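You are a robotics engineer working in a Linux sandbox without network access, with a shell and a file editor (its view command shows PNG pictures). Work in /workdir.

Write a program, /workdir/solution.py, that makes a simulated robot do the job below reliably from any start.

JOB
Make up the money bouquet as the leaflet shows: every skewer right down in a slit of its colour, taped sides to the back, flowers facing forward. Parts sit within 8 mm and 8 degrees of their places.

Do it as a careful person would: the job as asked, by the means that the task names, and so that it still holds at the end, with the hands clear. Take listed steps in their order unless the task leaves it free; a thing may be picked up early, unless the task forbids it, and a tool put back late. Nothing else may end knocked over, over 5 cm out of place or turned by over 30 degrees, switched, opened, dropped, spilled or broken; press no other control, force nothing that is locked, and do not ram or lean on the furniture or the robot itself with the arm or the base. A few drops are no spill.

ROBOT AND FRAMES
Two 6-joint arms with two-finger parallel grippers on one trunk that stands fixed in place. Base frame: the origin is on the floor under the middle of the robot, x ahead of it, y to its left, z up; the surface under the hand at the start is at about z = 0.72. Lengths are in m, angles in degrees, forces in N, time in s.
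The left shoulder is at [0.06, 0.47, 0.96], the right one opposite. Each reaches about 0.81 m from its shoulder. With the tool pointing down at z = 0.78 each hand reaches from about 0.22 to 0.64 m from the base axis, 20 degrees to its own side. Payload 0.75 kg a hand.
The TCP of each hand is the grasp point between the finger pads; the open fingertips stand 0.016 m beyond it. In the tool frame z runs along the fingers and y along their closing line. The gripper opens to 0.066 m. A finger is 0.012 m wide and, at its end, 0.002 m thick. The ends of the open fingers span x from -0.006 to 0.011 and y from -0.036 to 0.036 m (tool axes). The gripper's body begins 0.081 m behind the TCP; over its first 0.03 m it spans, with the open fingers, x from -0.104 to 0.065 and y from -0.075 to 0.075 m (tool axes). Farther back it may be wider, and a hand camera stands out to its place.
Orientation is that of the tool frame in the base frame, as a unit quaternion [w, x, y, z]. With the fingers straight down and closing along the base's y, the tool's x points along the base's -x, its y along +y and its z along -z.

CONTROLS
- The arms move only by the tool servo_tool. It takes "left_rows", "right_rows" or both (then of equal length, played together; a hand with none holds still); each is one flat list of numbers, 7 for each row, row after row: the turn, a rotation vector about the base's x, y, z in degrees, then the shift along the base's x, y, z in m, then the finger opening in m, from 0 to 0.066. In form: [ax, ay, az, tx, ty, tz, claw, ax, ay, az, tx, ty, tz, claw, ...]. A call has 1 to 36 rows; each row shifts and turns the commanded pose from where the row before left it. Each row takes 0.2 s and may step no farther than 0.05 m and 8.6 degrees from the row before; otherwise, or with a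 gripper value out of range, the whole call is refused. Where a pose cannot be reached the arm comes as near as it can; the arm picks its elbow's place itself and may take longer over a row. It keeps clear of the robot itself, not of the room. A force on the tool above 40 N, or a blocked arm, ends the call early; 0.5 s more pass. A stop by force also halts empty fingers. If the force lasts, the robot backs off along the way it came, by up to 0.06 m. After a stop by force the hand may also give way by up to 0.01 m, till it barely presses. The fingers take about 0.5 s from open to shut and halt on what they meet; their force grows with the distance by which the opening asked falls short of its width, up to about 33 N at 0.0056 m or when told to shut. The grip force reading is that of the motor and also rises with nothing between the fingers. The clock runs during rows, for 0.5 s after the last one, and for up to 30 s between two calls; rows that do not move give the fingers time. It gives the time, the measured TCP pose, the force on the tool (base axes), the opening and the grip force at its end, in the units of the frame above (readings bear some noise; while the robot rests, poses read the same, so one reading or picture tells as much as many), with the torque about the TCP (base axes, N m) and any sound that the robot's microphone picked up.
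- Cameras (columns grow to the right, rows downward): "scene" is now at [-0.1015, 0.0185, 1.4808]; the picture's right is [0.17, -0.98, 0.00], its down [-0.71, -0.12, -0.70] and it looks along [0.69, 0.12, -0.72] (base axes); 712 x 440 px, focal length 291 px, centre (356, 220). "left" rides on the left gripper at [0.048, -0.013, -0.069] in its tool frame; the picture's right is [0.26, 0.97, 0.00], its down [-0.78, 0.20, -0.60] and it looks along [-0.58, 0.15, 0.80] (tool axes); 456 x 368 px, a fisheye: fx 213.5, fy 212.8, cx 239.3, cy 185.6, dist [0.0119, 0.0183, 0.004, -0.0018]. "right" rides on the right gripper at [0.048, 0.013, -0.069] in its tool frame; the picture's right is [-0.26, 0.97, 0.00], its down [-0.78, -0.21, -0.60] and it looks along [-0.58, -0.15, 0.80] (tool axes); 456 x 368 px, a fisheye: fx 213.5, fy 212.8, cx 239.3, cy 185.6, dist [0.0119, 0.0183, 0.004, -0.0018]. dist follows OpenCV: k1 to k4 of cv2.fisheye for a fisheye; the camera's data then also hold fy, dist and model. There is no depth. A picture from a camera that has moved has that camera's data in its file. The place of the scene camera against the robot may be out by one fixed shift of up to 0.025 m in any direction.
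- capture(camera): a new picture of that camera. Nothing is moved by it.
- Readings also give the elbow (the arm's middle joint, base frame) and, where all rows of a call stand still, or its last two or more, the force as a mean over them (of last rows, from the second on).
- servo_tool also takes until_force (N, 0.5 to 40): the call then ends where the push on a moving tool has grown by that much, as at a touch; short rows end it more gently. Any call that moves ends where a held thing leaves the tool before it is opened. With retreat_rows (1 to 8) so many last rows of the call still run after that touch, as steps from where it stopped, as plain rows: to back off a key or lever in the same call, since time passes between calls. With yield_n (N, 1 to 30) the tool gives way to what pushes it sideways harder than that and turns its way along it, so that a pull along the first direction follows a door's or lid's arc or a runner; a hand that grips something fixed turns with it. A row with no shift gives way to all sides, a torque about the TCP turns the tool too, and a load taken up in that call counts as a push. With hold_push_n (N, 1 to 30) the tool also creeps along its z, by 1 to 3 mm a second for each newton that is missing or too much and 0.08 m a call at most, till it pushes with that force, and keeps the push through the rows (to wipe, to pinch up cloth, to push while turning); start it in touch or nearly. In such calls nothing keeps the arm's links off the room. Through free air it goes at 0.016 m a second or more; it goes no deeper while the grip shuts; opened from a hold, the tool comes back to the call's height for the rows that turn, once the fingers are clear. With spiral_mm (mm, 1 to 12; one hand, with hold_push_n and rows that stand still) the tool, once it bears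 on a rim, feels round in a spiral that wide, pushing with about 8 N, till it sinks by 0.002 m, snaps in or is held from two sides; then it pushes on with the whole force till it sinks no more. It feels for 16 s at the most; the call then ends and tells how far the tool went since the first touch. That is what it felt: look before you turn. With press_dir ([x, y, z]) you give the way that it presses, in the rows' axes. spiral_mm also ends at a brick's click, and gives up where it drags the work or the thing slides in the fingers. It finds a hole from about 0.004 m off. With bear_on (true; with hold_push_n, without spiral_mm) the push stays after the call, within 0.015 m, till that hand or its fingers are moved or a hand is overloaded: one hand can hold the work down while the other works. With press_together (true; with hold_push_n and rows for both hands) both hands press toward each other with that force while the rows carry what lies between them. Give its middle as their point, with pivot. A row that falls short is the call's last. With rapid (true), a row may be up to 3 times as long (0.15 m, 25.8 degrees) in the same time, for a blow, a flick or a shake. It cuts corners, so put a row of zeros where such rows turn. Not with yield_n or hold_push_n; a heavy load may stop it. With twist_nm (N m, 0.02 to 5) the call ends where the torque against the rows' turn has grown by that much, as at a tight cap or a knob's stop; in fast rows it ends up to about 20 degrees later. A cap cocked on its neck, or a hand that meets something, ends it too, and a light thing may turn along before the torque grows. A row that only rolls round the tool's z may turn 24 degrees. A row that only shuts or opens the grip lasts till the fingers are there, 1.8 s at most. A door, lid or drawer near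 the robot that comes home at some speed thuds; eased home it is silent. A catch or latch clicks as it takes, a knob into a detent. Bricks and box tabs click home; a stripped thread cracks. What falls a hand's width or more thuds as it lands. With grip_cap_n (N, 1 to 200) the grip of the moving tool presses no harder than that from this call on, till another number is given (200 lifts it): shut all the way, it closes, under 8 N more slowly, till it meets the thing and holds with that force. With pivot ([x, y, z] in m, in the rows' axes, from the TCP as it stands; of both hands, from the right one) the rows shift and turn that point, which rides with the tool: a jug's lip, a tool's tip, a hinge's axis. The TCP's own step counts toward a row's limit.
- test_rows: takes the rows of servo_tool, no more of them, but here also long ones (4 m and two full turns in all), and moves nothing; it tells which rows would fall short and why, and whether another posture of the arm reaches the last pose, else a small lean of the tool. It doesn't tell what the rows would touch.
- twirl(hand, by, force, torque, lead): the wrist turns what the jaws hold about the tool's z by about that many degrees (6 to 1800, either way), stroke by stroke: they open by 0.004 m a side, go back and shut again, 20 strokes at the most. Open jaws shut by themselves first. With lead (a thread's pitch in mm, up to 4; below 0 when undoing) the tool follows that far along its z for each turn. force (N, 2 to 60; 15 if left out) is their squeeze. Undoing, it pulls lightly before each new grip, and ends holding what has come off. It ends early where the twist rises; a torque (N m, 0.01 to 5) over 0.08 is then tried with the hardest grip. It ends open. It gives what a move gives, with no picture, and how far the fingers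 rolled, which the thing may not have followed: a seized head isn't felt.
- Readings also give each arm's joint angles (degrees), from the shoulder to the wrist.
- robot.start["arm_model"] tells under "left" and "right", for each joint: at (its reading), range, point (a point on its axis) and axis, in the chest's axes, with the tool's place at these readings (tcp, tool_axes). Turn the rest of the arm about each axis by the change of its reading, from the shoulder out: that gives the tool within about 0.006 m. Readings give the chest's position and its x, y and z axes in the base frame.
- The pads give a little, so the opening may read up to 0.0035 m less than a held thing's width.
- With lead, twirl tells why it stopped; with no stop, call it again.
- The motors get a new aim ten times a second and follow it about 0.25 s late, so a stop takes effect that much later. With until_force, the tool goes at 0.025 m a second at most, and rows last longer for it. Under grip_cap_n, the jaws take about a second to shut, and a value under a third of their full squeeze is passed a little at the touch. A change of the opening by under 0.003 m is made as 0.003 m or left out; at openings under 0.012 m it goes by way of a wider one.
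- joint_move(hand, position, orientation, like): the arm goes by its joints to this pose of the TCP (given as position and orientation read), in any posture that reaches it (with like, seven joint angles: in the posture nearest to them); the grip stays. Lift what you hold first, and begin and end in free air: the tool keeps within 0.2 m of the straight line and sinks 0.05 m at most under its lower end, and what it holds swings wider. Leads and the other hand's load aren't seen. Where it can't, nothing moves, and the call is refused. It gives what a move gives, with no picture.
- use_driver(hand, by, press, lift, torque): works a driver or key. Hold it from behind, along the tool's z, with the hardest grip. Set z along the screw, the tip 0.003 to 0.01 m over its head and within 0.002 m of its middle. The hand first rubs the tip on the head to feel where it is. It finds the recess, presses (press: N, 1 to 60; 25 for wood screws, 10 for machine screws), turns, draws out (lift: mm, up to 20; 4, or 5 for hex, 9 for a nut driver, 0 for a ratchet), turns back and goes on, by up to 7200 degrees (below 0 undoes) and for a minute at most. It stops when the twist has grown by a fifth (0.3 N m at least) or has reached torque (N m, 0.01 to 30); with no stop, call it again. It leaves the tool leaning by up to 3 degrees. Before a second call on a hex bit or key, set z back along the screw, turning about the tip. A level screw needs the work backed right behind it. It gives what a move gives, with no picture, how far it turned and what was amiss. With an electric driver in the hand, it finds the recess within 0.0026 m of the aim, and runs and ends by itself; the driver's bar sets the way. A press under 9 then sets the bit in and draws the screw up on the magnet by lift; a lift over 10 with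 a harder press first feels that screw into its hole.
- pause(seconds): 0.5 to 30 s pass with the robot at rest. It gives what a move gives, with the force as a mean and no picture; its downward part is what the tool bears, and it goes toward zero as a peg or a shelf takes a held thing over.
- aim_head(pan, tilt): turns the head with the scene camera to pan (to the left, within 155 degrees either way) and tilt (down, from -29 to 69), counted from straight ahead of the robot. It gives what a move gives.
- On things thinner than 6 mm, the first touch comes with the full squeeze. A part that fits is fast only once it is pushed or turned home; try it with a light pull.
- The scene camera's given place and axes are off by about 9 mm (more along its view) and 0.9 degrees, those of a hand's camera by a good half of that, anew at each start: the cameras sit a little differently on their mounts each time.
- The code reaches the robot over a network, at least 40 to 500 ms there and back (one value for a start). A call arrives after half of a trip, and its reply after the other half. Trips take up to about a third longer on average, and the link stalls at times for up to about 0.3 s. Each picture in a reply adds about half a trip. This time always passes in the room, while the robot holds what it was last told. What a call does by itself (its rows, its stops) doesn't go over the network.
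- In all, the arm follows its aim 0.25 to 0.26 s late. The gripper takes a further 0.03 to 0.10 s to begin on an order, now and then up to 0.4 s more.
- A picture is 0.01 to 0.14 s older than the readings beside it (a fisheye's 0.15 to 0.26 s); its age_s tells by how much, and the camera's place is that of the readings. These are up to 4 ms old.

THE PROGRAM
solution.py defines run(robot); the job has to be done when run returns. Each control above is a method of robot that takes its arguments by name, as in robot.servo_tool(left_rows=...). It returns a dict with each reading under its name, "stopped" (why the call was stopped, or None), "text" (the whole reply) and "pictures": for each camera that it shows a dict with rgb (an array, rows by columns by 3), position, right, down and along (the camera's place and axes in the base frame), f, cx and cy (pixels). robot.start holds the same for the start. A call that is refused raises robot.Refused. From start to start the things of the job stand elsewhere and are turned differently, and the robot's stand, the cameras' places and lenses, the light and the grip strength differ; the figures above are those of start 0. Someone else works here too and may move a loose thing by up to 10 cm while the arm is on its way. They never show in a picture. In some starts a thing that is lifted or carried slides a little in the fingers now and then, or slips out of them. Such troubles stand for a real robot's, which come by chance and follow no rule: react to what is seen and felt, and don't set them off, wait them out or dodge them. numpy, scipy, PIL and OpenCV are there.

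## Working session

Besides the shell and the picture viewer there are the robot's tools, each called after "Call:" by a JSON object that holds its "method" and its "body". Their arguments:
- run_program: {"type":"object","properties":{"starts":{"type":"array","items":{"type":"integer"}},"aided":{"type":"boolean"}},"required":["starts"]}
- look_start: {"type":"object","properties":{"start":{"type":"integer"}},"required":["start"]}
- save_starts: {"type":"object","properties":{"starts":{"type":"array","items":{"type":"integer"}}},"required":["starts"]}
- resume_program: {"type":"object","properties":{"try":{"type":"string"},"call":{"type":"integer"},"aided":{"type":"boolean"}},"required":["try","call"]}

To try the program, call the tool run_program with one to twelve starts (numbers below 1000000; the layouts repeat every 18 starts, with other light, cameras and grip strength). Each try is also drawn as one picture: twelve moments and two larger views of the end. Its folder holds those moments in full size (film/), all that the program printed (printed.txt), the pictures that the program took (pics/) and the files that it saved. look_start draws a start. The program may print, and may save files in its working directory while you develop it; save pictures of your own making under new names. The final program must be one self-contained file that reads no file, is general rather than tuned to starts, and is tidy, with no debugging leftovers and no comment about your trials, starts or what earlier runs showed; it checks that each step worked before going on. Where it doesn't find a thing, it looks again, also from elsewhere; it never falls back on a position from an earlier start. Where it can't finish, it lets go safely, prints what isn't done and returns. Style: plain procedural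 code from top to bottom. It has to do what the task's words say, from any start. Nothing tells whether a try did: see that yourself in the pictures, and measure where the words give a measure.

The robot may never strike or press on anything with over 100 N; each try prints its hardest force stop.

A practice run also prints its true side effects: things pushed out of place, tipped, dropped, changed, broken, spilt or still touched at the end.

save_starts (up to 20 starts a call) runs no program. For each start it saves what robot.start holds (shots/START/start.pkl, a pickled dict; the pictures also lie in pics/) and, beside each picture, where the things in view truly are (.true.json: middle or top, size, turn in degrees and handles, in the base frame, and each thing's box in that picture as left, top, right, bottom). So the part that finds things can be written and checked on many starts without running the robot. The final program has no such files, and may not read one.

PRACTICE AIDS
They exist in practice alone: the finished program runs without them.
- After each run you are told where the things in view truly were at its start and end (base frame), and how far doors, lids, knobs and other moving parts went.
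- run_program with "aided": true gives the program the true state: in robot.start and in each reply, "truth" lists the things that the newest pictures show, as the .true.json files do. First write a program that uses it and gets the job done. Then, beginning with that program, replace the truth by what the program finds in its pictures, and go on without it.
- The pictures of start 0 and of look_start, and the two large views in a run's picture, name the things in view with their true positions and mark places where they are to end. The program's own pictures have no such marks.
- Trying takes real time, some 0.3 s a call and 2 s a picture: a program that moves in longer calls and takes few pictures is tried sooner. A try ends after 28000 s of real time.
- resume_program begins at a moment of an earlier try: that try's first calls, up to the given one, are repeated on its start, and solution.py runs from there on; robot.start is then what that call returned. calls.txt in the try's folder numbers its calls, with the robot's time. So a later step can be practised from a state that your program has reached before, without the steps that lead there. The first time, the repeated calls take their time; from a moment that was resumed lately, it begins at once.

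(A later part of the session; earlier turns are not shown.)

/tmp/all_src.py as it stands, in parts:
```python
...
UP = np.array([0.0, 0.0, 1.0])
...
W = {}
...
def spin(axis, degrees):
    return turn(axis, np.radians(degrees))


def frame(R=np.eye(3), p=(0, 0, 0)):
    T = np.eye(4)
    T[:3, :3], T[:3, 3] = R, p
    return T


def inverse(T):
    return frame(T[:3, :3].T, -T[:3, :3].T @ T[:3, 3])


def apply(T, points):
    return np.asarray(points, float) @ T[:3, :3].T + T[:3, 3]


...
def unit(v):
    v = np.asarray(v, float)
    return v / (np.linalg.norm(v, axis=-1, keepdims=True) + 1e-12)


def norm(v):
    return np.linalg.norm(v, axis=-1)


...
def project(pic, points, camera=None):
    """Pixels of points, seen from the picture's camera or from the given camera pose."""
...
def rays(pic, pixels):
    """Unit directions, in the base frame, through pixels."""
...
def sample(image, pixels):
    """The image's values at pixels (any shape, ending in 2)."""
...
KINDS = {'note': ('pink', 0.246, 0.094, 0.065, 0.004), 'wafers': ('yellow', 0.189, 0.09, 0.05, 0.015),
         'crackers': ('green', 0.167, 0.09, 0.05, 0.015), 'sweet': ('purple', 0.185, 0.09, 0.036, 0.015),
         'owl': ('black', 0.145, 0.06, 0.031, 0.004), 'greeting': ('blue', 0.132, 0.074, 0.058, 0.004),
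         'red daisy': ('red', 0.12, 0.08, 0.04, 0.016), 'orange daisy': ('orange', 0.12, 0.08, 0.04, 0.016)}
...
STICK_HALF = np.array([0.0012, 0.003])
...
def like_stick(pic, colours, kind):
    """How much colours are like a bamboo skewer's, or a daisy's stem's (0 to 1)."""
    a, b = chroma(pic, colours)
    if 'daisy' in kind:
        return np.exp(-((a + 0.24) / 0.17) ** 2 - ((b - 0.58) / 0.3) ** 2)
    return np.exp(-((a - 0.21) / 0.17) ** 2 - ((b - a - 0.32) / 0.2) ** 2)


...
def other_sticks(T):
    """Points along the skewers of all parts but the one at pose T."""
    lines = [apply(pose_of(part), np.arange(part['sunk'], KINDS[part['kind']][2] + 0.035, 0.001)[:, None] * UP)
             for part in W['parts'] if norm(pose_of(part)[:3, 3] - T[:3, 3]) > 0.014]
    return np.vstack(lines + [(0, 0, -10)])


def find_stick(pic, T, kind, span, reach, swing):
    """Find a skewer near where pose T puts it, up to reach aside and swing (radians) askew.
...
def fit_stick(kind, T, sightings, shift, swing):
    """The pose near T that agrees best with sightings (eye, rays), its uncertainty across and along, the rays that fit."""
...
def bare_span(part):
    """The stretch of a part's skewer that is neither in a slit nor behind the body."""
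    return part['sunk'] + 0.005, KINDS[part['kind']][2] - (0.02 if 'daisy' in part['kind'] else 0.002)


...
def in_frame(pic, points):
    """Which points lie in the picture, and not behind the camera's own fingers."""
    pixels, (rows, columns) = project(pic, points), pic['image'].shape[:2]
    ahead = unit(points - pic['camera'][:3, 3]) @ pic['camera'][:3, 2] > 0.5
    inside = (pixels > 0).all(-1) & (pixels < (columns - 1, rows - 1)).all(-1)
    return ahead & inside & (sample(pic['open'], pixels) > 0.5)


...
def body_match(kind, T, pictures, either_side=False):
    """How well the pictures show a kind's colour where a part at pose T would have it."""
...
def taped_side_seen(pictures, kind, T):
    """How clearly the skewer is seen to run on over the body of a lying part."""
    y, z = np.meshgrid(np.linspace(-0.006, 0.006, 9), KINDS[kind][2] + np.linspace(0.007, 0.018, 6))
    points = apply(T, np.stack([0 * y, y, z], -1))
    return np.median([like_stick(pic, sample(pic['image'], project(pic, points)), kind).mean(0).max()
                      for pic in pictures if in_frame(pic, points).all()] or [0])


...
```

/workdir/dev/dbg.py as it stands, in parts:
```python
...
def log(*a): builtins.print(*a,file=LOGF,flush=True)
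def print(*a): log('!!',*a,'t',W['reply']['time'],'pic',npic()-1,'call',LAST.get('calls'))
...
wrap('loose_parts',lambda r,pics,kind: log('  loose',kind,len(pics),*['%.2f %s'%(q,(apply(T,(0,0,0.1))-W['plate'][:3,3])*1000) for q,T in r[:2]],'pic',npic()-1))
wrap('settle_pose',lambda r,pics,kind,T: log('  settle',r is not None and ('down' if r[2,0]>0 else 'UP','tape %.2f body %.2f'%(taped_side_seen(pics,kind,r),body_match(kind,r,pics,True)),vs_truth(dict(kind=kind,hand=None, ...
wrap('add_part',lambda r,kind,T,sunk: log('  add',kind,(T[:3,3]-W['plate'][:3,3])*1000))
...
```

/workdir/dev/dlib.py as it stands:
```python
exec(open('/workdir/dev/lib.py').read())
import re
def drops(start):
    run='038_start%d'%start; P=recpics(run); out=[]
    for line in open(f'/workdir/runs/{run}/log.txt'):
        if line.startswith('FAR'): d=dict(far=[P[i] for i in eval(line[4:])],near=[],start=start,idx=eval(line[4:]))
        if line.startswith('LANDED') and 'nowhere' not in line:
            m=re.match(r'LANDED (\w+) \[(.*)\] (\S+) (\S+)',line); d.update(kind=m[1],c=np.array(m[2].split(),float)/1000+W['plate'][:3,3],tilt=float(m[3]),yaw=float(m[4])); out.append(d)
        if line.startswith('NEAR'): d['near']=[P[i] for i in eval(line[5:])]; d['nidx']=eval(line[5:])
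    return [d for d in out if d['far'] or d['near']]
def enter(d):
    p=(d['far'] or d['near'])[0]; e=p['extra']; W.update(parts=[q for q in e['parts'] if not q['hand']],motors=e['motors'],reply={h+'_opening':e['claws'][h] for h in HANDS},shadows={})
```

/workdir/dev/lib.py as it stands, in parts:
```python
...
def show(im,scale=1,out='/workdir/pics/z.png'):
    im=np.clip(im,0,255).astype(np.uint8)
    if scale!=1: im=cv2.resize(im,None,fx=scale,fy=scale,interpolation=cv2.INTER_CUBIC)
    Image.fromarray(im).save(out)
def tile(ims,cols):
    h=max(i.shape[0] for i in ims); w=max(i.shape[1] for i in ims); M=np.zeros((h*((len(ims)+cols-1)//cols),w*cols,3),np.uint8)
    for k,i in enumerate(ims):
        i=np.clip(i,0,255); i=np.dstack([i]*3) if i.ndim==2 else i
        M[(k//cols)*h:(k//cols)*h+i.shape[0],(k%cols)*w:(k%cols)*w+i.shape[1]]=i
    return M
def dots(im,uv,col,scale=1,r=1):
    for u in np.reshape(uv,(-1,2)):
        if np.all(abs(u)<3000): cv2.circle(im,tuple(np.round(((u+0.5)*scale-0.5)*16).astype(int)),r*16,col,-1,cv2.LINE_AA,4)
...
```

View /workdir/pics/z.png

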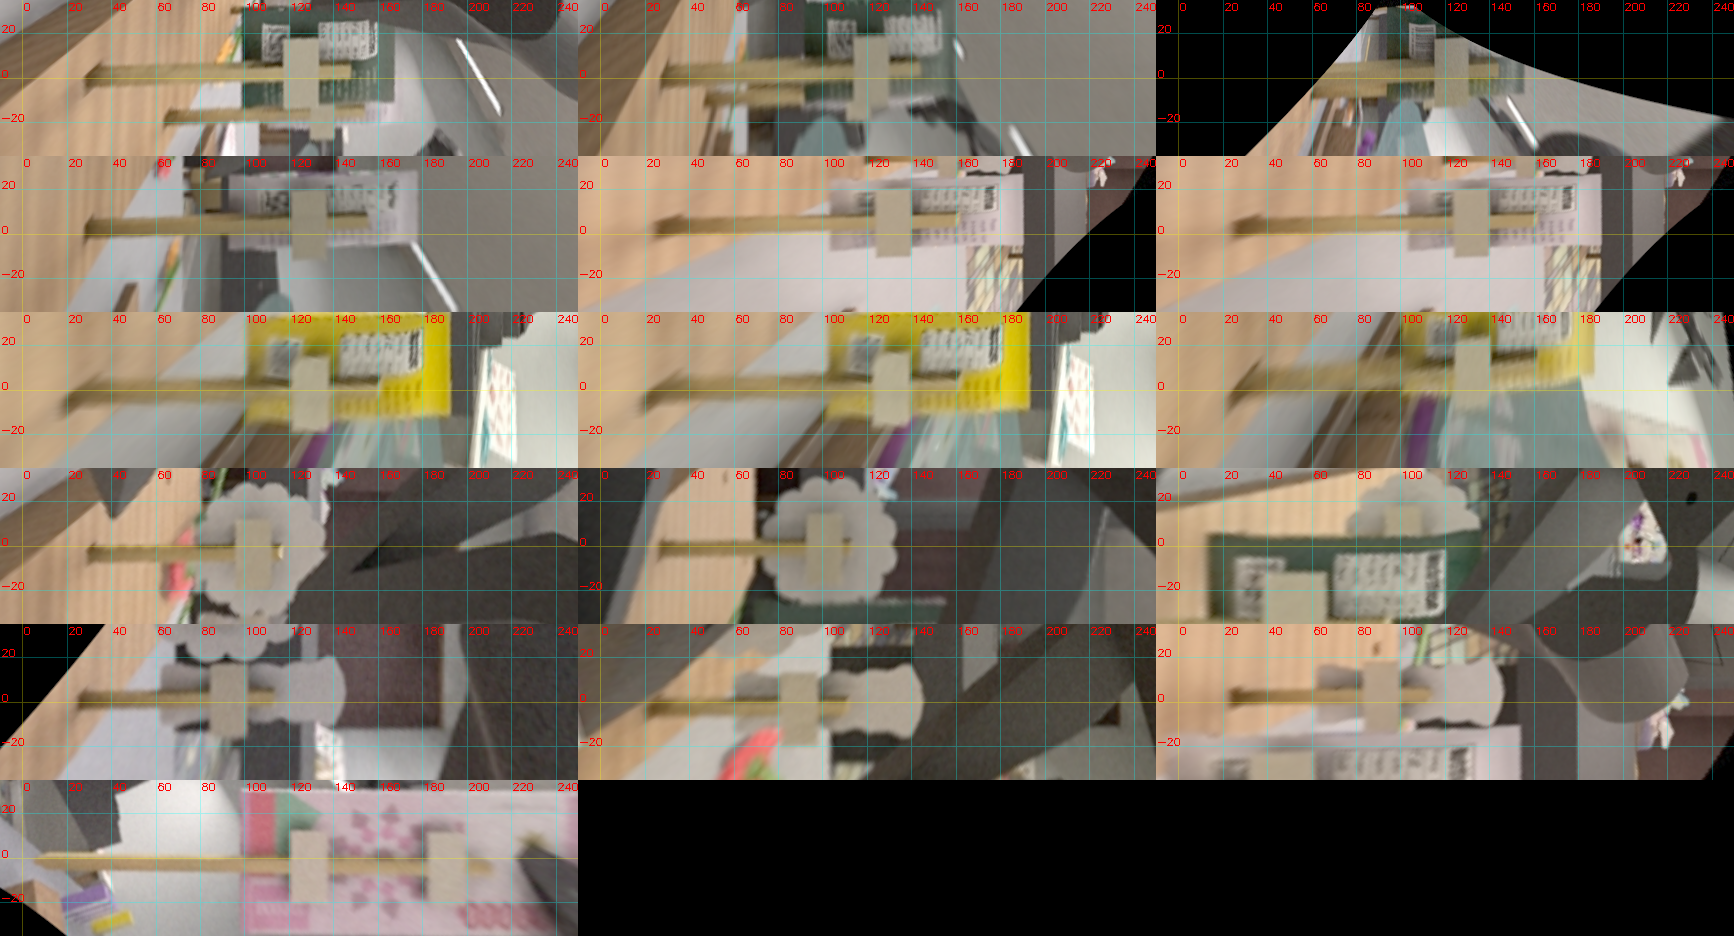

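```bash
cd /workdir; cat > dev/d5.py <<'E'
exec(open('/workdir/dev/dlib.py').read())
def stripes_in(pic, kind):
    if ('stripes', kind) not in pic:
        like = np.float32(like_stick(pic, pic['image'], kind))
        pic['stripes', kind] = cv2.GaussianBlur(like, (0, 0), 1.5) - cv2.GaussianBlur(like, (0, 0), 9)
    return pic['stripes', kind]
def stick_match(pictures, kind, poses, span=None):
    line = poses[:, None, :3, 3] + poses[:, None, :3, 2] * np.linspace(*span or (0.004, KINDS[kind][2] - 0.01), 12)[:, None]
    scores = [(np.clip(sample(cv2.dilate(stripes_in(pic, kind), np.ones((5, 5))), project(pic, line)), 0, 0.3) * in_frame(pic, line)).mean(1) for pic in pictures]
    return np.sort(scores, 0)[-3:].mean(0)
def tape_match(pictures, kind, T):
    y, z = np.meshgrid(np.linspace(-0.012, 0.012, 7), np.linspace(-0.004, 0.004, 3))
    points = apply(T, [np.stack([0 * y, y, z + at], -1) for at in (KINDS[kind][2] + 0.034, -0.009)])
    levels = [np.log(sample(pic['image'], project(pic, points)).min(3).mean((1, 2)) + 10) for pic in pictures if in_frame(pic, points).all()]
    return np.clip(np.median([tape - beyond for tape, beyond in levels] or [0]) * 2, 0, 0.4) * min(taped_side_seen(pictures, kind, T) / 0.4, 1)
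def skewer_lines(pictures, kind):
    stripes = []
    for pic in pictures:
        lines = cv2.HoughLinesP(np.uint8(stripes_in(pic, kind) > 0.2), 1, 0.01, 15, minLineLength=18, maxLineGap=5)
        stripes += [] if lines is None else [(pic['camera'][:3, 3], ways) for ways in rays(pic, lines.reshape(-1, 2, 2))]
    poses, known = [], cKDTree(other_sticks(np.eye(4)))
    for (eye, ways), (other_eye, other_ways) in product(stripes, repeat=2):
        normal = unit(np.cross(*other_ways))
        if abs(ways @ normal).min() < 0.15: continue
        far = (other_eye - eye) @ normal / (ways @ normal)
        a, b = eye + ways * far[:, None]
        x, y, z = apply(inverse(W['plate']), (a + b) / 2)
        if far.min() > 0.08 and 0.02 < norm(b - a) < 0.22 and abs(x) < 0.28 and abs(y) < 0.6 and -0.09 < z < 0.2 and np.median(known.query(np.linspace(a, b, 5))[0]) > 0.006:
            for point, way in ((a, unit(b - a)), (b, unit(a - b))):
                across = unit(np.cross(way, UP))
                poses.append(frame(np.c_[np.cross(across, way), across, way], point))
    return np.reshape(poses,(-1,4,4))
def fallen_poses(pictures, kind):
    poses = skewer_lines(pictures, kind); out = []
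    if not len(poses): return []
    score = stick_match(pictures, kind, poses) - 0.5 * stick_match(pictures, kind, poses, (-0.02, -0.008))
    while len(out) < 30 and score.max() > 0.08:
        T = poses[score.argmax()]
        body = max(body_match(kind, T @ frame(spin(2, roll)), pictures, True) for roll in (-45, 0, 45, 90)); tape=tape_match(pictures, kind, T)
        out.append((score.max() * max(body,tape) ** 0.5, T, score.max(), body, tape))
        score[norm(poses[:, :3, 3] - T[:3, 3]) + 0.1 * norm(poses[:, :3, 2] - T[:3, 2]) < 0.012] = 0
    return sorted(out, key=first, reverse=True)
def mid(kind,T): return apply(T,(0,0,KINDS[kind][1]/2))
if sys.argv[0].endswith('d5.py'):
  for s in map(int,sys.argv[1:]):
    D=drops(s)
    for d in D:
        enter(d)
        for key in ('far','near'):
            if len(d[key])<2: continue
            t=time.time(); r=fallen_poses(d[key],d['kind']); e=[min(norm(mid(d['kind'],o[1])-q['c']) for q in D if q['kind']==d['kind'])*1000 for o in r]
            good=[(o,x) for o,x in zip(r,e) if x<25][:1]; bad=[(o,x) for o,x in zip(r,e) if x>35][:1]
            print(s,d['kind'],key,(d['idx'] if key=='far' else d['nidx'])[0],'OK' if e[:1] and e[0]<25 else '--','| good',*['%.3f (%.2f %.2f %.2f) e%.0f'%(o[0],*o[2:],x) for o,x in good],'| bad',*['%.3f (%.2f %.2f %.2f) e%.0f'%(o[0],*o[2:],x) for o,x in bad])
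E
OPENBLAS_NUM_THREADS=1 python3 dev/d5.py 52 53 54 55 56 57 58 59 60
```

```text
52 note far 76 OK | good 0.166 (0.30 0.31 0.02) e9 | bad 0.094 (0.29 0.10 0.00) e154
52 note near 81 OK | good 0.141 (0.27 0.27 0.02) e10 | bad 0.124 (0.22 0.31 0.00) e147
52 note far 86 OK | good 0.157 (0.30 0.27 0.02) e5 | bad 0.092 (0.30 0.10 0.00) e153
52 note near 91 OK | good 0.167 (0.30 0.31 0.01) e9 | bad 0.078 (0.29 0.07 0.00) e152
52 crackers far 115 OK | good 0.175 (0.28 0.14 0.40) e5 | bad 0.083 (0.26 0.10 0.00) e324
52 crackers near 120 OK | good 0.165 (0.26 0.14 0.40) e6 | bad 0.078 (0.25 0.09 0.00) e52
52 owl near 145 -- | good | bad 0.177 (0.28 0.00 0.40) e82
52 greeting far 152 OK | good 0.171 (0.27 0.00 0.39) e5 | bad 0.135 (0.28 0.00 0.24) e263
52 greeting near 157 OK | good 0.187 (0.29 0.00 0.40) e6 | bad 0.180 (0.29 0.00 0.40) e109
53 note far 134 -- | good | bad 0.155 (0.29 0.28 0.02) e209
53 note near 139 -- | good 0.111 (0.20 0.31 0.00) e10 | bad 0.118 (0.19 0.07 0.40) e151
53 note far 144 -- | good | bad 0.162 (0.29 0.31 0.01) e212
53 note near 149 -- | good | bad 0.097 (0.21 0.22 0.00) e124
53 crackers far 178 -- | good | bad 0.059 (0.09 0.01 0.40) e948
54 note far 82 -- | good | bad 0.080 (0.18 0.19 0.01) e1038
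54 crackers far 99 OK | good 0.183 (0.30 0.38 0.09) e8 | bad 0.160 (0.25 0.07 0.40) e63
54 crackers near 104 OK | good 0.190 (0.30 0.41 0.08) e9 | bad 0.144 (0.30 0.24 0.00) e75
55 note far 84 OK | good 0.159 (0.29 0.31 0.02) e6 | bad 0.151 (0.20 0.56 0.00) e287
55 note near 89 OK | good 0.131 (0.25 0.27 0.01) e13 | bad 0.080 (0.17 0.21 0.00) e96
55 note far 94 OK | good 0.191 (0.29 0.42 0.01) e9 | bad 0.116 (0.26 0.19 0.00) e80
55 note near 99 OK | good 0.149 (0.25 0.34 0.02) e9 | bad 0.096 (0.19 0.24 0.01) e118
55 wafers far 106 -- | good 0.058 (0.15 0.16 0.00) e12 | bad 0.117 (0.18 0.01 0.40) e157
55 wafers near 111 -- | good 0.104 (0.25 0.17 0.00) e4 | bad 0.167 (0.27 0.01 0.37) e87
55 crackers far 118 OK | good 0.136 (0.24 0.08 0.32) e8 | bad 0.121 (0.19 0.03 0.40) e214
55 crackers near 123 OK | good 0.160 (0.27 0.06 0.34) e5 | bad 0.045 (0.24 0.03 0.00) e62
55 greeting far 149 OK | good 0.169 (0.27 0.00 0.40) e1 | bad 0.114 (0.21 0.00 0.29) e131
55 greeting near 154 OK | good 0.173 (0.27 0.00 0.40) e3 | bad 0.021 (0.21 0.00 0.01) e84
56 note far 92 -- | good | bad 0.093 (0.20 0.22 0.08) e48
56 sweet far 119 -- | good | bad 0.069 (0.15 0.00 0.20) e126
56 sweet near 124 OK | good 0.159 (0.29 0.31 0.02) e6 | bad 0.084 (0.21 0.17 0.05) e42
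56 greeting far 141 OK | good 0.171 (0.27 0.00 0.40) e9 | bad 0.031 (0.24 0.02 0.00) e231
56 greeting near 146 OK | good 0.188 (0.30 0.00 0.40) e8 | bad 0.001 (0.26 0.00 0.00) e42
57 note far 75 OK | good 0.188 (0.30 0.30 0.40) e8 | bad 0.101 (0.27 0.14 0.00) e155
57 note near 80 OK | good 0.187 (0.30 0.29 0.40) e3 | bad 0.106 (0.28 0.14 0.00) e137
57 note far 85 OK | good 0.186 (0.29 0.35 0.40) e5 | bad 0.095 (0.26 0.14 0.00) e153
57 note near 90 OK | good 0.175 (0.28 0.26 0.40) e3 | bad 0.110 (0.22 0.26 0.00) e219
57 note far 95 OK | good 0.184 (0.29 0.28 0.40) e15 | bad 0.134 (0.25 0.29 0.00) e39
57 note near 100 OK | good 0.179 (0.28 0.27 0.40) e16 | bad 0.085 (0.25 0.11 0.00) e131
57 sweet far 129 OK | good 0.131 (0.26 0.25 0.02) e9 | bad 0.018 (0.22 0.00 0.01) e102
57 sweet near 134 OK | good 0.165 (0.28 0.36 0.01) e12 | bad 0.037 (0.19 0.04 0.00) e102
58 note far 81 OK | good 0.187 (0.30 0.39 0.01) e8 | bad 0.113 (0.29 0.15 0.00) e149
58 note near 86 OK | good 0.179 (0.26 0.48 0.01) e3 | bad 0.109 (0.23 0.23 0.05) e49
58 sweet far 111 OK | good 0.129 (0.27 0.01 0.23) e5 | bad 0.121 (0.19 0.00 0.40) e119
58 sweet near 116 OK | good 0.178 (0.28 0.03 0.40) e7 | bad 0.125 (0.21 0.00 0.36) e175
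58 greeting far 132 OK | good 0.208 (0.30 0.48 0.00) e4 | bad 0.184 (0.29 0.00 0.40) e165
58 greeting near 137 OK | good 0.194 (0.29 0.44 0.00) e9 | bad 0.057 (0.19 0.00 0.09) e191
59 note far 74 OK | good 0.118 (0.23 0.25 0.00) e15 | bad 0.050 (0.24 0.04 0.00) e39
59 note near 79 -- | good | bad 0.146 (0.23 0.07 0.40) e354
59 note far 84 OK | good 0.192 (0.29 0.44 0.02) e13 | bad 0.091 (0.24 0.15 0.00) e153
59 note near 89 OK | good 0.177 (0.27 0.42 0.01) e8 | bad 0.076 (0.22 0.12 0.00) e238
59 crackers far 105 OK | good 0.172 (0.29 0.36 0.04) e7 | bad 0.151 (0.24 0.02 0.40) e213
59 crackers near 110 OK | good 0.172 (0.28 0.38 0.05) e6 | bad 0.166 (0.30 0.31 0.00) e77
59 sweet near 121 OK | good 0.141 (0.30 0.22 0.00) e4 | bad 0.042 (0.28 0.02 0.00) e97
60 note near 78 OK | good 0.183 (0.29 0.39 0.01) e13 | bad 0.093 (0.28 0.11 0.00) e83
60 note near 83 OK | good 0.171 (0.26 0.43 0.01) e13 | bad 0.149 (0.24 0.08 0.39) e170
60 wafers near 92 OK | good 0.175 (0.28 0.21 0.40) e12 | bad 0.171 (0.27 0.01 0.40) e224
60 owl near 139 -- | good | bad 0.181 (0.29 0.00 0.40) e167
60 greeting far 183 -- | good | bad 0.165 (0.26 0.00 0.40) e535
60 greeting near 188 -- | good | bad 0.086 (0.14 0.00 0.36) e507
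```

```bash
cd /workdir; ls runs | sed 's/_.*//' | uniq -c | tail -22 | tr '\n' ' '; echo; grep -B3 "left the tool" runs/0{2[3-9],3[0-6]}_*/log.txt | cut -c6-150 | grep -v "^$" | head -90
```

```text
      1 017       1 018       1 019       1 020       1 021       1 022       1 023       1 024       4 025       6 026       4 027       2 028       1 029       1 030      12 031       1 032       1 033       1 034      12 035      12 036      12 037       9 038 
026_start0/log.txt-  examine r True pic 112-114 rot [ 1.1 -1. ] tip [ 2.6 -0.1 -0. ] sd 0.8 6.0 222 true-est [2.3 1.5 1.6] tilt 2/1 yaw -90
026_start0/log.txt- PICK wafers ('right', np.float64(2.0), 'face(s169,a60,u) > edge(s60,p20,f)')
026_start0/log.txt-  grip r 0.0141 8.2
026_start0/log.txt:STOPPED 1488.7 servo_tool stopped in row 5 (right hand): the held thing left the tool; the commanded pose is now the measured 
026_start0/log.txt-  mv r t 1489.7 to [ 572.3 -217.9  946.3] err [  2.4   2.5 -11.9] [ 0.4 -1.5 -0.1] F [2.4, 0.7, 0.5] w 0.0006 STOP
026_start0/log.txt- PASS r face(s169,a60,u) > edge(s60,p20,f) call 622
026_start0/log.txt:STOPPED 1494.2 servo_tool stopped in row 4 (right hand): the held thing left the tool; the commanded pose is now the measured 
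026_start7/log.txt-  examine r True pic 204-205 rot [-0.  -1.6] tip [-0.8 -4.1 -0. ] sd 0.5 6.0 22 true-est [4.6 2.6 1.7] tilt 1/2 yaw -90
026_start7/log.txt- PICK crackers ('right', np.float64(2.6), 'face(s147,a15,u) > front(s57,p30,u)')
026_start7/log.txt-  grip r 0.0126 5.6
026_start7/log.txt:STOPPED 2231.5 servo_tool stopped in row 7 (right hand): the held thing left the tool; the commanded pose is now the measured 
026_start7/log.txt-  mv r t 2232.3 to [ 587.4 -345.7  924. ] err [  0.2   0.4 -14.9] [ 0.4 -0.2  0.2] F [0.6, -0.8, -0.5] w 0.0008 STOP
026_start7/log.txt- PASS r face(s147,a15,u) > front(s57,p30,u) call 1068
026_start7/log.txt:STOPPED 2236.9 servo_tool stopped in row 11 (right hand): the held thing left the tool; the commanded pose is now the measured
031_start11/log.txt- PUT l face(s100,a119,f) call 1359
031_start11/log.txt-  examine r True pic 177-178 rot [0.2 2.4] tip [-3.9 -3.2 -1.9] sd 0.5 0.9 23 true-est [ 4.7 -0.3 -0.9] tilt 37/37 yaw -100
031_start11/log.txt-  examine r False pic 179-182 179x 180x 181x 182x  true-est [-14.3  -8.3 -17.9] tilt 37/40 yaw -92
031_start11/log.txt:STOPPED 2506.9 servo_tool stopped in row 5 (left hand): the held thing left the tool; the commanded pose is now the measured 
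031_start11/log.txt-  examine l True pic 190-191 rot [-0.  0.] tip [-1.1 -0.4 -1. ] sd 0.5 0.5 33 true-est [1.4 1.4 0.8] tilt 90/90 yaw -104
031_start11/log.txt- PICK red daisy ('right', np.float64(5.0), 'rim(face,k-45,p-48,u) > face(s100,a120,f)')
031_start11/log.txt-  grip r 0.0345 13.2
031_start11/log.txt:STOPPED 2609.4 servo_tool stopped in row 4 (right hand): the held thing left the tool; the commanded pose is now the measured
031_start11/log.txt-  examine l True pic 197-198 rot [-0.1 -0.1] tip [ 4.1  0.8 -0.7] sd 0.4 0.6 33 true-est [-0.2 -4.6  3.7] tilt 90/89 yaw -88
031_start11/log.txt- PICK red daisy ('right', np.float64(5.5), 'rim(face,k-30,p-48,u) > face(s100,a120,f)')
031_start11/log.txt-  grip r 0.0348 13.2
031_start11/log.txt:STOPPED 2691.7 servo_tool stopped in row 10 (right hand): the held thing left the tool; the commanded pose is now the measure
031_start11/log.txt-  grip l 0.0394 13.5
031_start11/log.txt- PUT l rim(face,k-30,p32,f) call 1562
031_start11/log.txt-  examine r True pic 219-221 219x rot [4.2 3.8] tip [-3.8  7.7 -0.8] sd 0.5 1.5 33 true-est [ 1.  -2.1 -1.2] tilt 33/34 yaw -
031_start11/log.txt:STOPPED 2902.6 servo_tool stopped in row 6 (left hand): the held thing left the tool; the commanded pose is now the measured 
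031_start2/log.txt-  examine r True pic 90-91 rot [-0.1 -1.5] tip [-2.  -0.5 -0.1] sd 0.7 6.0 22 true-est [4.5 2.7 1.8] tilt 1/1 yaw -90
031_start2/log.txt- PICK crackers ('right', np.float64(2.0), 'face(s134,a30,f) > front(s63,p25,u)')
031_start2/log.txt-  grip r 0.0116 13.5
031_start2/log.txt:STOPPED 1519.1 servo_tool stopped in row 5 (right hand): the held thing left the tool; the commanded pose is now the measured 
031_start3/log.txt-  grip r 0.0046 33.4
031_start3/log.txt-!! pink slit: out of reach t 448.6 pic 34 call 168
031_start3/log.txt- PUT r front(s72,p40,u) call 168
031_start3/log.txt:STOPPED 450.8 servo_tool stopped in row 4 (right hand): the held thing left the tool; the commanded pose is now the measured o
031_start3/log.txt-  find_in_hand True true-est [ 13.8 -20.2  -7.1] tilt 12/30 yaw -102
031_start3/log.txt-!! black slit: it has moved in the fingers t 2346.2 pic 170 call 1165
031_start3/log.txt- PASS r face(s125,a39,f) > edge(s18,p-20,u) call 1165
031_start3/log.txt:STOPPED 2357.0 servo_tool stopped in row 4 (right hand): the held thing left the tool; the commanded pose is now the measured 
031_start4/log.txt-  examine l True pic 61-62 rot [ 0.1 -0.1] tip [-10.   -7.2  -0. ] sd 0.7 6.0 22 true-est [11.2  1.5  2. ] tilt 1/0 yaw -90
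031_start4/log.txt- PICK note ('left', np.float64(1.3), 'front(s49,p40,u)')
031_start4/log.txt-  grip l 0.0048 33.3
031_start4/log.txt:STOPPED 933.7 servo_tool stopped in row 5 (left hand): the held thing left the tool; the commanded pose is now the measured on
031_start5/log.txt-  examine l True pic 325-326 rot [-0.1 -0.6] tip [ 3.4 -0.4 -6.2] sd 0.4 1.1 23 true-est [ 6.3  0.1 -1.5] tilt 20/20 yaw -93
031_start5/log.txt-  home r [-0.1  3.   6.8]
031_start5/log.txt-  examine l True pic 327-328 rot [-1.9 -1.8] tip [ 2.3 -0.4  0. ] sd 0.4 2.0 22 true-est [ 5.2 -1.6 -1.5] tilt 23/22 yaw -92
031_start5/log.txt:STOPPED 3682.6 servo_tool stopped in row 5 (right hand): the held thing left the tool; the commanded pose is now the measured 
031_start5/log.txt-  examine r True pic 344-345 rot [-0.7 -1. ] tip [ 3.1 -0.5  3.6] sd 0.4 1.0 23 true-est [ 4.   0.4 -3.2] tilt 18/20 yaw -91
031_start5/log.txt-  home l [ 2.2 -2.3  4.1]
031_start5/log.txt-  examine r True pic 346-347 rot [-0.2  0.4] tip [ 0.2 -0.7  5.8] sd 0.4 1.3 23 true-est [ 5.7  0.1 -8.4] tilt 18/21 yaw -91
031_start5/log.txt:STOPPED 3880.9 servo_tool stopped in row 1 (left hand): the held thing left the tool; the commanded pose is now the measured o
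031_start6/log.txt-  home r [ 2.9 -0.   1.3]
031_start6/log.txt-  grip r 0.04 13.4
031_start6/log.txt- PASS r rim(back,k45,p-16,f) > face(s100,a60,u) call 1230
031_start6/log.txt:STOPPED 2470.6 servo_tool stopped in row 22 (right hand): the held thing left the tool; the commanded pose is now the measured
031_start7/log.txt-  loose red daisy 0 pic 288
031_start7/log.txt-  loose red daisy 2 0.03 [-143.2   89.3   32. ] pic 290
031_start7/log.txt-  loose red daisy 4 0.02 [-143.2   89.3   32. ] 0.02 [-103.5   56.9   32. ] pic 292
031_start7/log.txt:STOPPED 3335.4 servo_tool stopped in row 16 (left hand): the held thing left the tool; the commanded pose is now the measured 
035_start12/log.txt-  grip l 0.012 14.7
035_start12/log.txt- PUT l face(s100,a120,f) call 1048
035_start12/log.txt-  examine r True pic 140-141 rot [-0.7  2.4] tip [ -5.1  -0.4 -13.9] sd 0.6 1.2 23 true-est [3.3 0.6 1.5] tilt 39/38 yaw -99
035_start12/log.txt:STOPPED 2205.5 servo_tool stopped in row 2 (left hand): the held thing left the tool; the commanded pose is now the measured 
035_start12/log.txt-  loose orange daisy 0 pic 252
035_start12/log.txt-  loose orange daisy 2 pic 254
035_start12/log.txt-  loose orange daisy 4 pic 256
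035_start12/log.txt:STOPPED 3493.7 servo_tool stopped in row 14 (right hand): the held thing left the tool; the commanded pose is now the measure
035_start14/log.txt-  examine r True pic 114-115 rot [ 1.  -3.2] tip [-4.8  0.1  3.4] sd 0.4 0.6 33 true-est [ 9.6  5.8 -1.7] tilt 82/82 yaw -38
035_start14/log.txt-  grip r 0.0048 33.0
035_start14/log.txt- PUT r front(s58,p30,u) call 678
035_start14/log.txt:STOPPED 1423.7 servo_tool stopped in row 18 (right hand): the held thing left the tool; the commanded pose is now the measure
035_start24/log.txt-  settle False
035_start24/log.txt-  loose red daisy 8 0.13 [-17.6 199.9  32. ] 0.12 [-57.4 175.6  -4. ] pic 185
035_start24/log.txt-  loose red daisy 10 0.13 [-17.6 199.9  32. ] 0.12 [-57.4 175.6  -4. ] pic 187
035_start24/log.txt:STOPPED 2305.6 servo_tool stopped in row 36 (left hand): the held thing left the tool; the commanded pose is now the measured
035_start24/log.txt-  grip l 0.0116 15.3
035_start24/log.txt- PUT l face(s100,a120,f) call 1280
035_start24/log.txt-  examine r True pic 215-218 rot [1.8 4.1] tip [-12.2   3.8 -17.6] sd 0.4 1.0 2223 true-est [5.9 0.4 0.4] tilt 36/36 yaw -93
035_start24/log.txt:STOPPED 2669.5 servo_tool stopped in row 1 (left hand): the held thing left the tool; the commanded pose is now the measured 
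035_start24/log.txt-  grip r 0.011 12.7
035_start24/log.txt- PUT r face(s100,a60,f) call 1512
035_start24/log.txt-  examine l True pic 252-256 rot [-1.5  5. ] tip [-7.9 -1.1  0.5] sd 0.8 5.0 22222 true-est [  5.4  12.9 -17.4] tilt 35/36 ya
035_start24/log.txt:STOPPED 3111.5 servo_tool stopped in row 4 (right hand): the held thing left the tool; the commanded pose is now the measured
035_start25/log.txt-  grip l 0.0121 15.6
035_start25/log.txt- PUT l face(s100,a120,f) call 1053
035_start25/log.txt-  examine r True pic 144-146 144x rot [2.1 4.5] tip [-6.   3.1 -5.4] sd 0.5 0.9 33 true-est [ 2.7 -5.9 -6.4] tilt 35/36 yaw -
035_start25/log.txt:STOPPED 2339.5 servo_tool stopped in row 1 (left hand): the held thing left the tool; the commanded pose is now the measured 
```

```bash
cd /workdir; cat > dev/d6.py <<'E'
exec(open('/workdir/dev/d5.py').read())
from itertools import combinations
def agreement(pictures, kind, T):
    _, length, body, width, thickness = KINDS[kind]
    y, z = np.meshgrid(np.linspace(-0.65, 0.65, 31) * width, np.arange(body, length, 0.002))
    points, views = apply(T, np.stack([0 * y + STICK_HALF[0] - thickness / 2, y, z], -1)), []
    for pic in pictures:
        view = cv2.GaussianBlur(sample(pic['image'], project(pic, points)), (0, 0), 1)
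        views.append((view, in_frame(pic, points), unit(pic['camera'][:3, 3] - points[0, 15]) @ T[:3, 0]))
    pairs = [(0, 0.3)]
    for (a, seen_a, facing_a), (b, seen_b, facing_b) in combinations(views, 2):
        both = seen_a & seen_b
        if facing_a * facing_b > 0 and both.mean() > 0.3:
            a, b = [unit((view[both] - view[both].mean(0)).ravel()) for view in (a, b)]
            pairs.append((a @ b, facing_a * facing_b * both.mean()))
    return np.average([alike for alike, _ in pairs], weights=[weight for _, weight in pairs])
def settle(pictures, kind, T):
    span = bare_span({'kind': kind, 'sunk': 0})
    for reach, swing in ((0.008, 0.2), (0.005, 0.08)):
        sightings = [(pic['camera'][:3, 3], find_stick(pic, T, kind, span, reach, swing)) for pic in pictures]
        sightings = [(eye, ways) for eye, ways in sightings if ways]
        if len(sightings) < 2: return None
        T, _, _, agreeing = fit_stick(kind, T, sightings, reach / 2, swing / 2)
    return T
ims=[]
for s in map(int,sys.argv[1:]):
    for d in drops(s):
        enter(d); P=d['near']; k=d['kind']
        if len(P)<2: continue
        r=[o for o in fallen_poses(P,k) if norm(mid(k,o[1])-d['c'])<0.025]
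        if not r: continue
        T=settle(P,k,r[0][1])
        if T is None: print(s,k,'unsettled'); continue
        tp=taped_side_seen(P,k,T); T=T if (tp>0.25)==(T[2,0]>0) else T@frame(spin(2,180))
        rolls=np.arange(-80,81,5); a=np.array([agreement(P,k,T@frame(spin(2,x))) for x in rolls]); T=T@frame(spin(2,rolls[a.argmax()]))
        print(s,k,'tape %.2f'%tp,'roll',rolls[a.argmax()],'%.2f at 0: %.2f'%(a.max(),a[16]),'err',((mid(k,T)-d['c'])*1000).round(),'tilt',d['tilt'],round(np.degrees(np.arccos(T[2,2]))),'yaw',d['yaw'],round(np.degrees(np.arctan2(-T[1,1],-T[0,1]))))
        _,L,b,w,th=KINDS[k]; X=apply(T,np.vstack([np.linspace((0.0012-th/2,y,b),(0.0012-th/2,y,L),10) for y in (-w/2,w/2)]+[np.linspace((0,0,0),(0,0,b),6)]))
        for p in sorted(P,key=lambda p:abs(unit(p['camera'][:3,3]-d['c'])@T[:3,1]))[-2:]:
            im=p['rgb'].copy(); dots(im,project(p,X),(255,0,0)); u=project(p,d['c']); ims.append(cv2.getRectSubPix(im,(220,220),tuple(map(float,np.clip(u,0,450))))); cv2.putText(ims[-1],'%d %s'%(s,k),(2,12),0,0.45,(0,0,255))
show(tile(ims,8))
E
OPENBLAS_NUM_THREADS=1 python3 dev/d6.py 52 53 54 55 56 57 58 59 60
```

```text
52 note tape 0.02 roll -10 0.68 at 0: 0.53 err [-2.  5.  1.] tilt 75.0 74 yaw -12.0 -10
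52 note tape 0.01 roll 0 0.77 at 0: 0.77 err [-1. -3. -5.] tilt 90.0 91 yaw 27.0 27
52 crackers tape 0.43 roll 10 0.61 at 0: 0.57 err [ 2. -2.  3.] tilt 86.0 86 yaw -113.0 -113
52 greeting tape 0.88 roll -5 0.82 at 0: 0.81 err [-0. -0. -1.] tilt 90.0 91 yaw -156.0 -156
54 crackers tape 0.09 roll -5 0.71 at 0: 0.70 err [-2. -3. -6.] tilt 90.0 89 yaw -17.0 -17
55 note tape 0.01 roll 0 0.79 at 0: 0.79 err [-5. -2. -4.] tilt 90.0 90 yaw 24.0 24
55 note tape 0.01 roll 0 0.79 at 0: 0.79 err [-0.  2.  1.] tilt 84.0 83 yaw -39.0 -40
55 wafers tape 0.24 roll 15 0.45 at 0: 0.28 err [-2. -6. -4.] tilt 75.0 76 yaw 158.0 160
55 crackers tape 0.41 roll 20 0.46 at 0: 0.34 err [-1.  1.  4.] tilt 91.0 91 yaw -56.0 -56
55 greeting tape 0.51 roll 0 0.83 at 0: 0.83 err [-1. -1. -0.] tilt 80.0 81 yaw 47.0 48
56 sweet tape 0.02 roll 0 0.62 at 0: 0.62 err [-1. -1. -8.] tilt 90.0 91 yaw 81.0 81
56 greeting tape 0.81 roll 0 0.84 at 0: 0.84 err [-1.  2. -1.] tilt 90.0 90 yaw -77.0 -78
57 note tape 0.92 roll -15 0.47 at 0: 0.39 err [-3.  0. -3.] tilt 87.0 86 yaw 66.0 63
57 note tape 0.93 roll 0 0.52 at 0: 0.52 err [-4.  1. -0.] tilt 80.0 78 yaw 172.0 171
57 note tape 0.60 roll 10 0.57 at 0: 0.45 err [-3.  4. -2.] tilt 96.0 94 yaw -110.0 -110
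57 sweet tape 0.01 roll 20 0.53 at 0: 0.33 err [-4. -3. -6.] tilt 90.0 90 yaw 118.0 117
58 note tape 0.01 roll -25 0.80 at 0: 0.42 err [-3. -3. -2.] tilt 97.0 97 yaw -27.0 -26
58 sweet tape 0.57 roll -25 0.39 at 0: 0.02 err [-4.  1.  6.] tilt 97.0 97 yaw 110.0 110
58 greeting tape 0.00 roll -15 0.81 at 0: 0.65 err [-4. -1. -1.] tilt 89.0 87 yaw -55.0 -54
59 note tape 0.00 roll 0 0.59 at 0: 0.59 err [-4. -1. -3.] tilt 110.0 110 yaw 23.0 22
59 crackers tape 0.13 roll 5 0.50 at 0: 0.50 err [ -6.  -2. -12.] tilt 89.0 88 yaw -41.0 -39
59 sweet tape 0.01 roll 30 0.58 at 0: 0.38 err [-1. -0. -4.] tilt 62.0 62 yaw -134.0 -129
60 note tape 0.01 roll -10 0.62 at 0: 0.57 err [ 0. -3. -2.] tilt 111.0 113 yaw 68.0 71
60 note tape 0.01 roll 5 0.68 at 0: 0.63 err [-2. -3. -0.] tilt 73.0 74 yaw -173.0 -172
60 wafers tape 0.64 roll -45 0.14 at 0: 0.03 err [-5. -1. -7.] tilt 102.0 103 yaw -113.0 78
```

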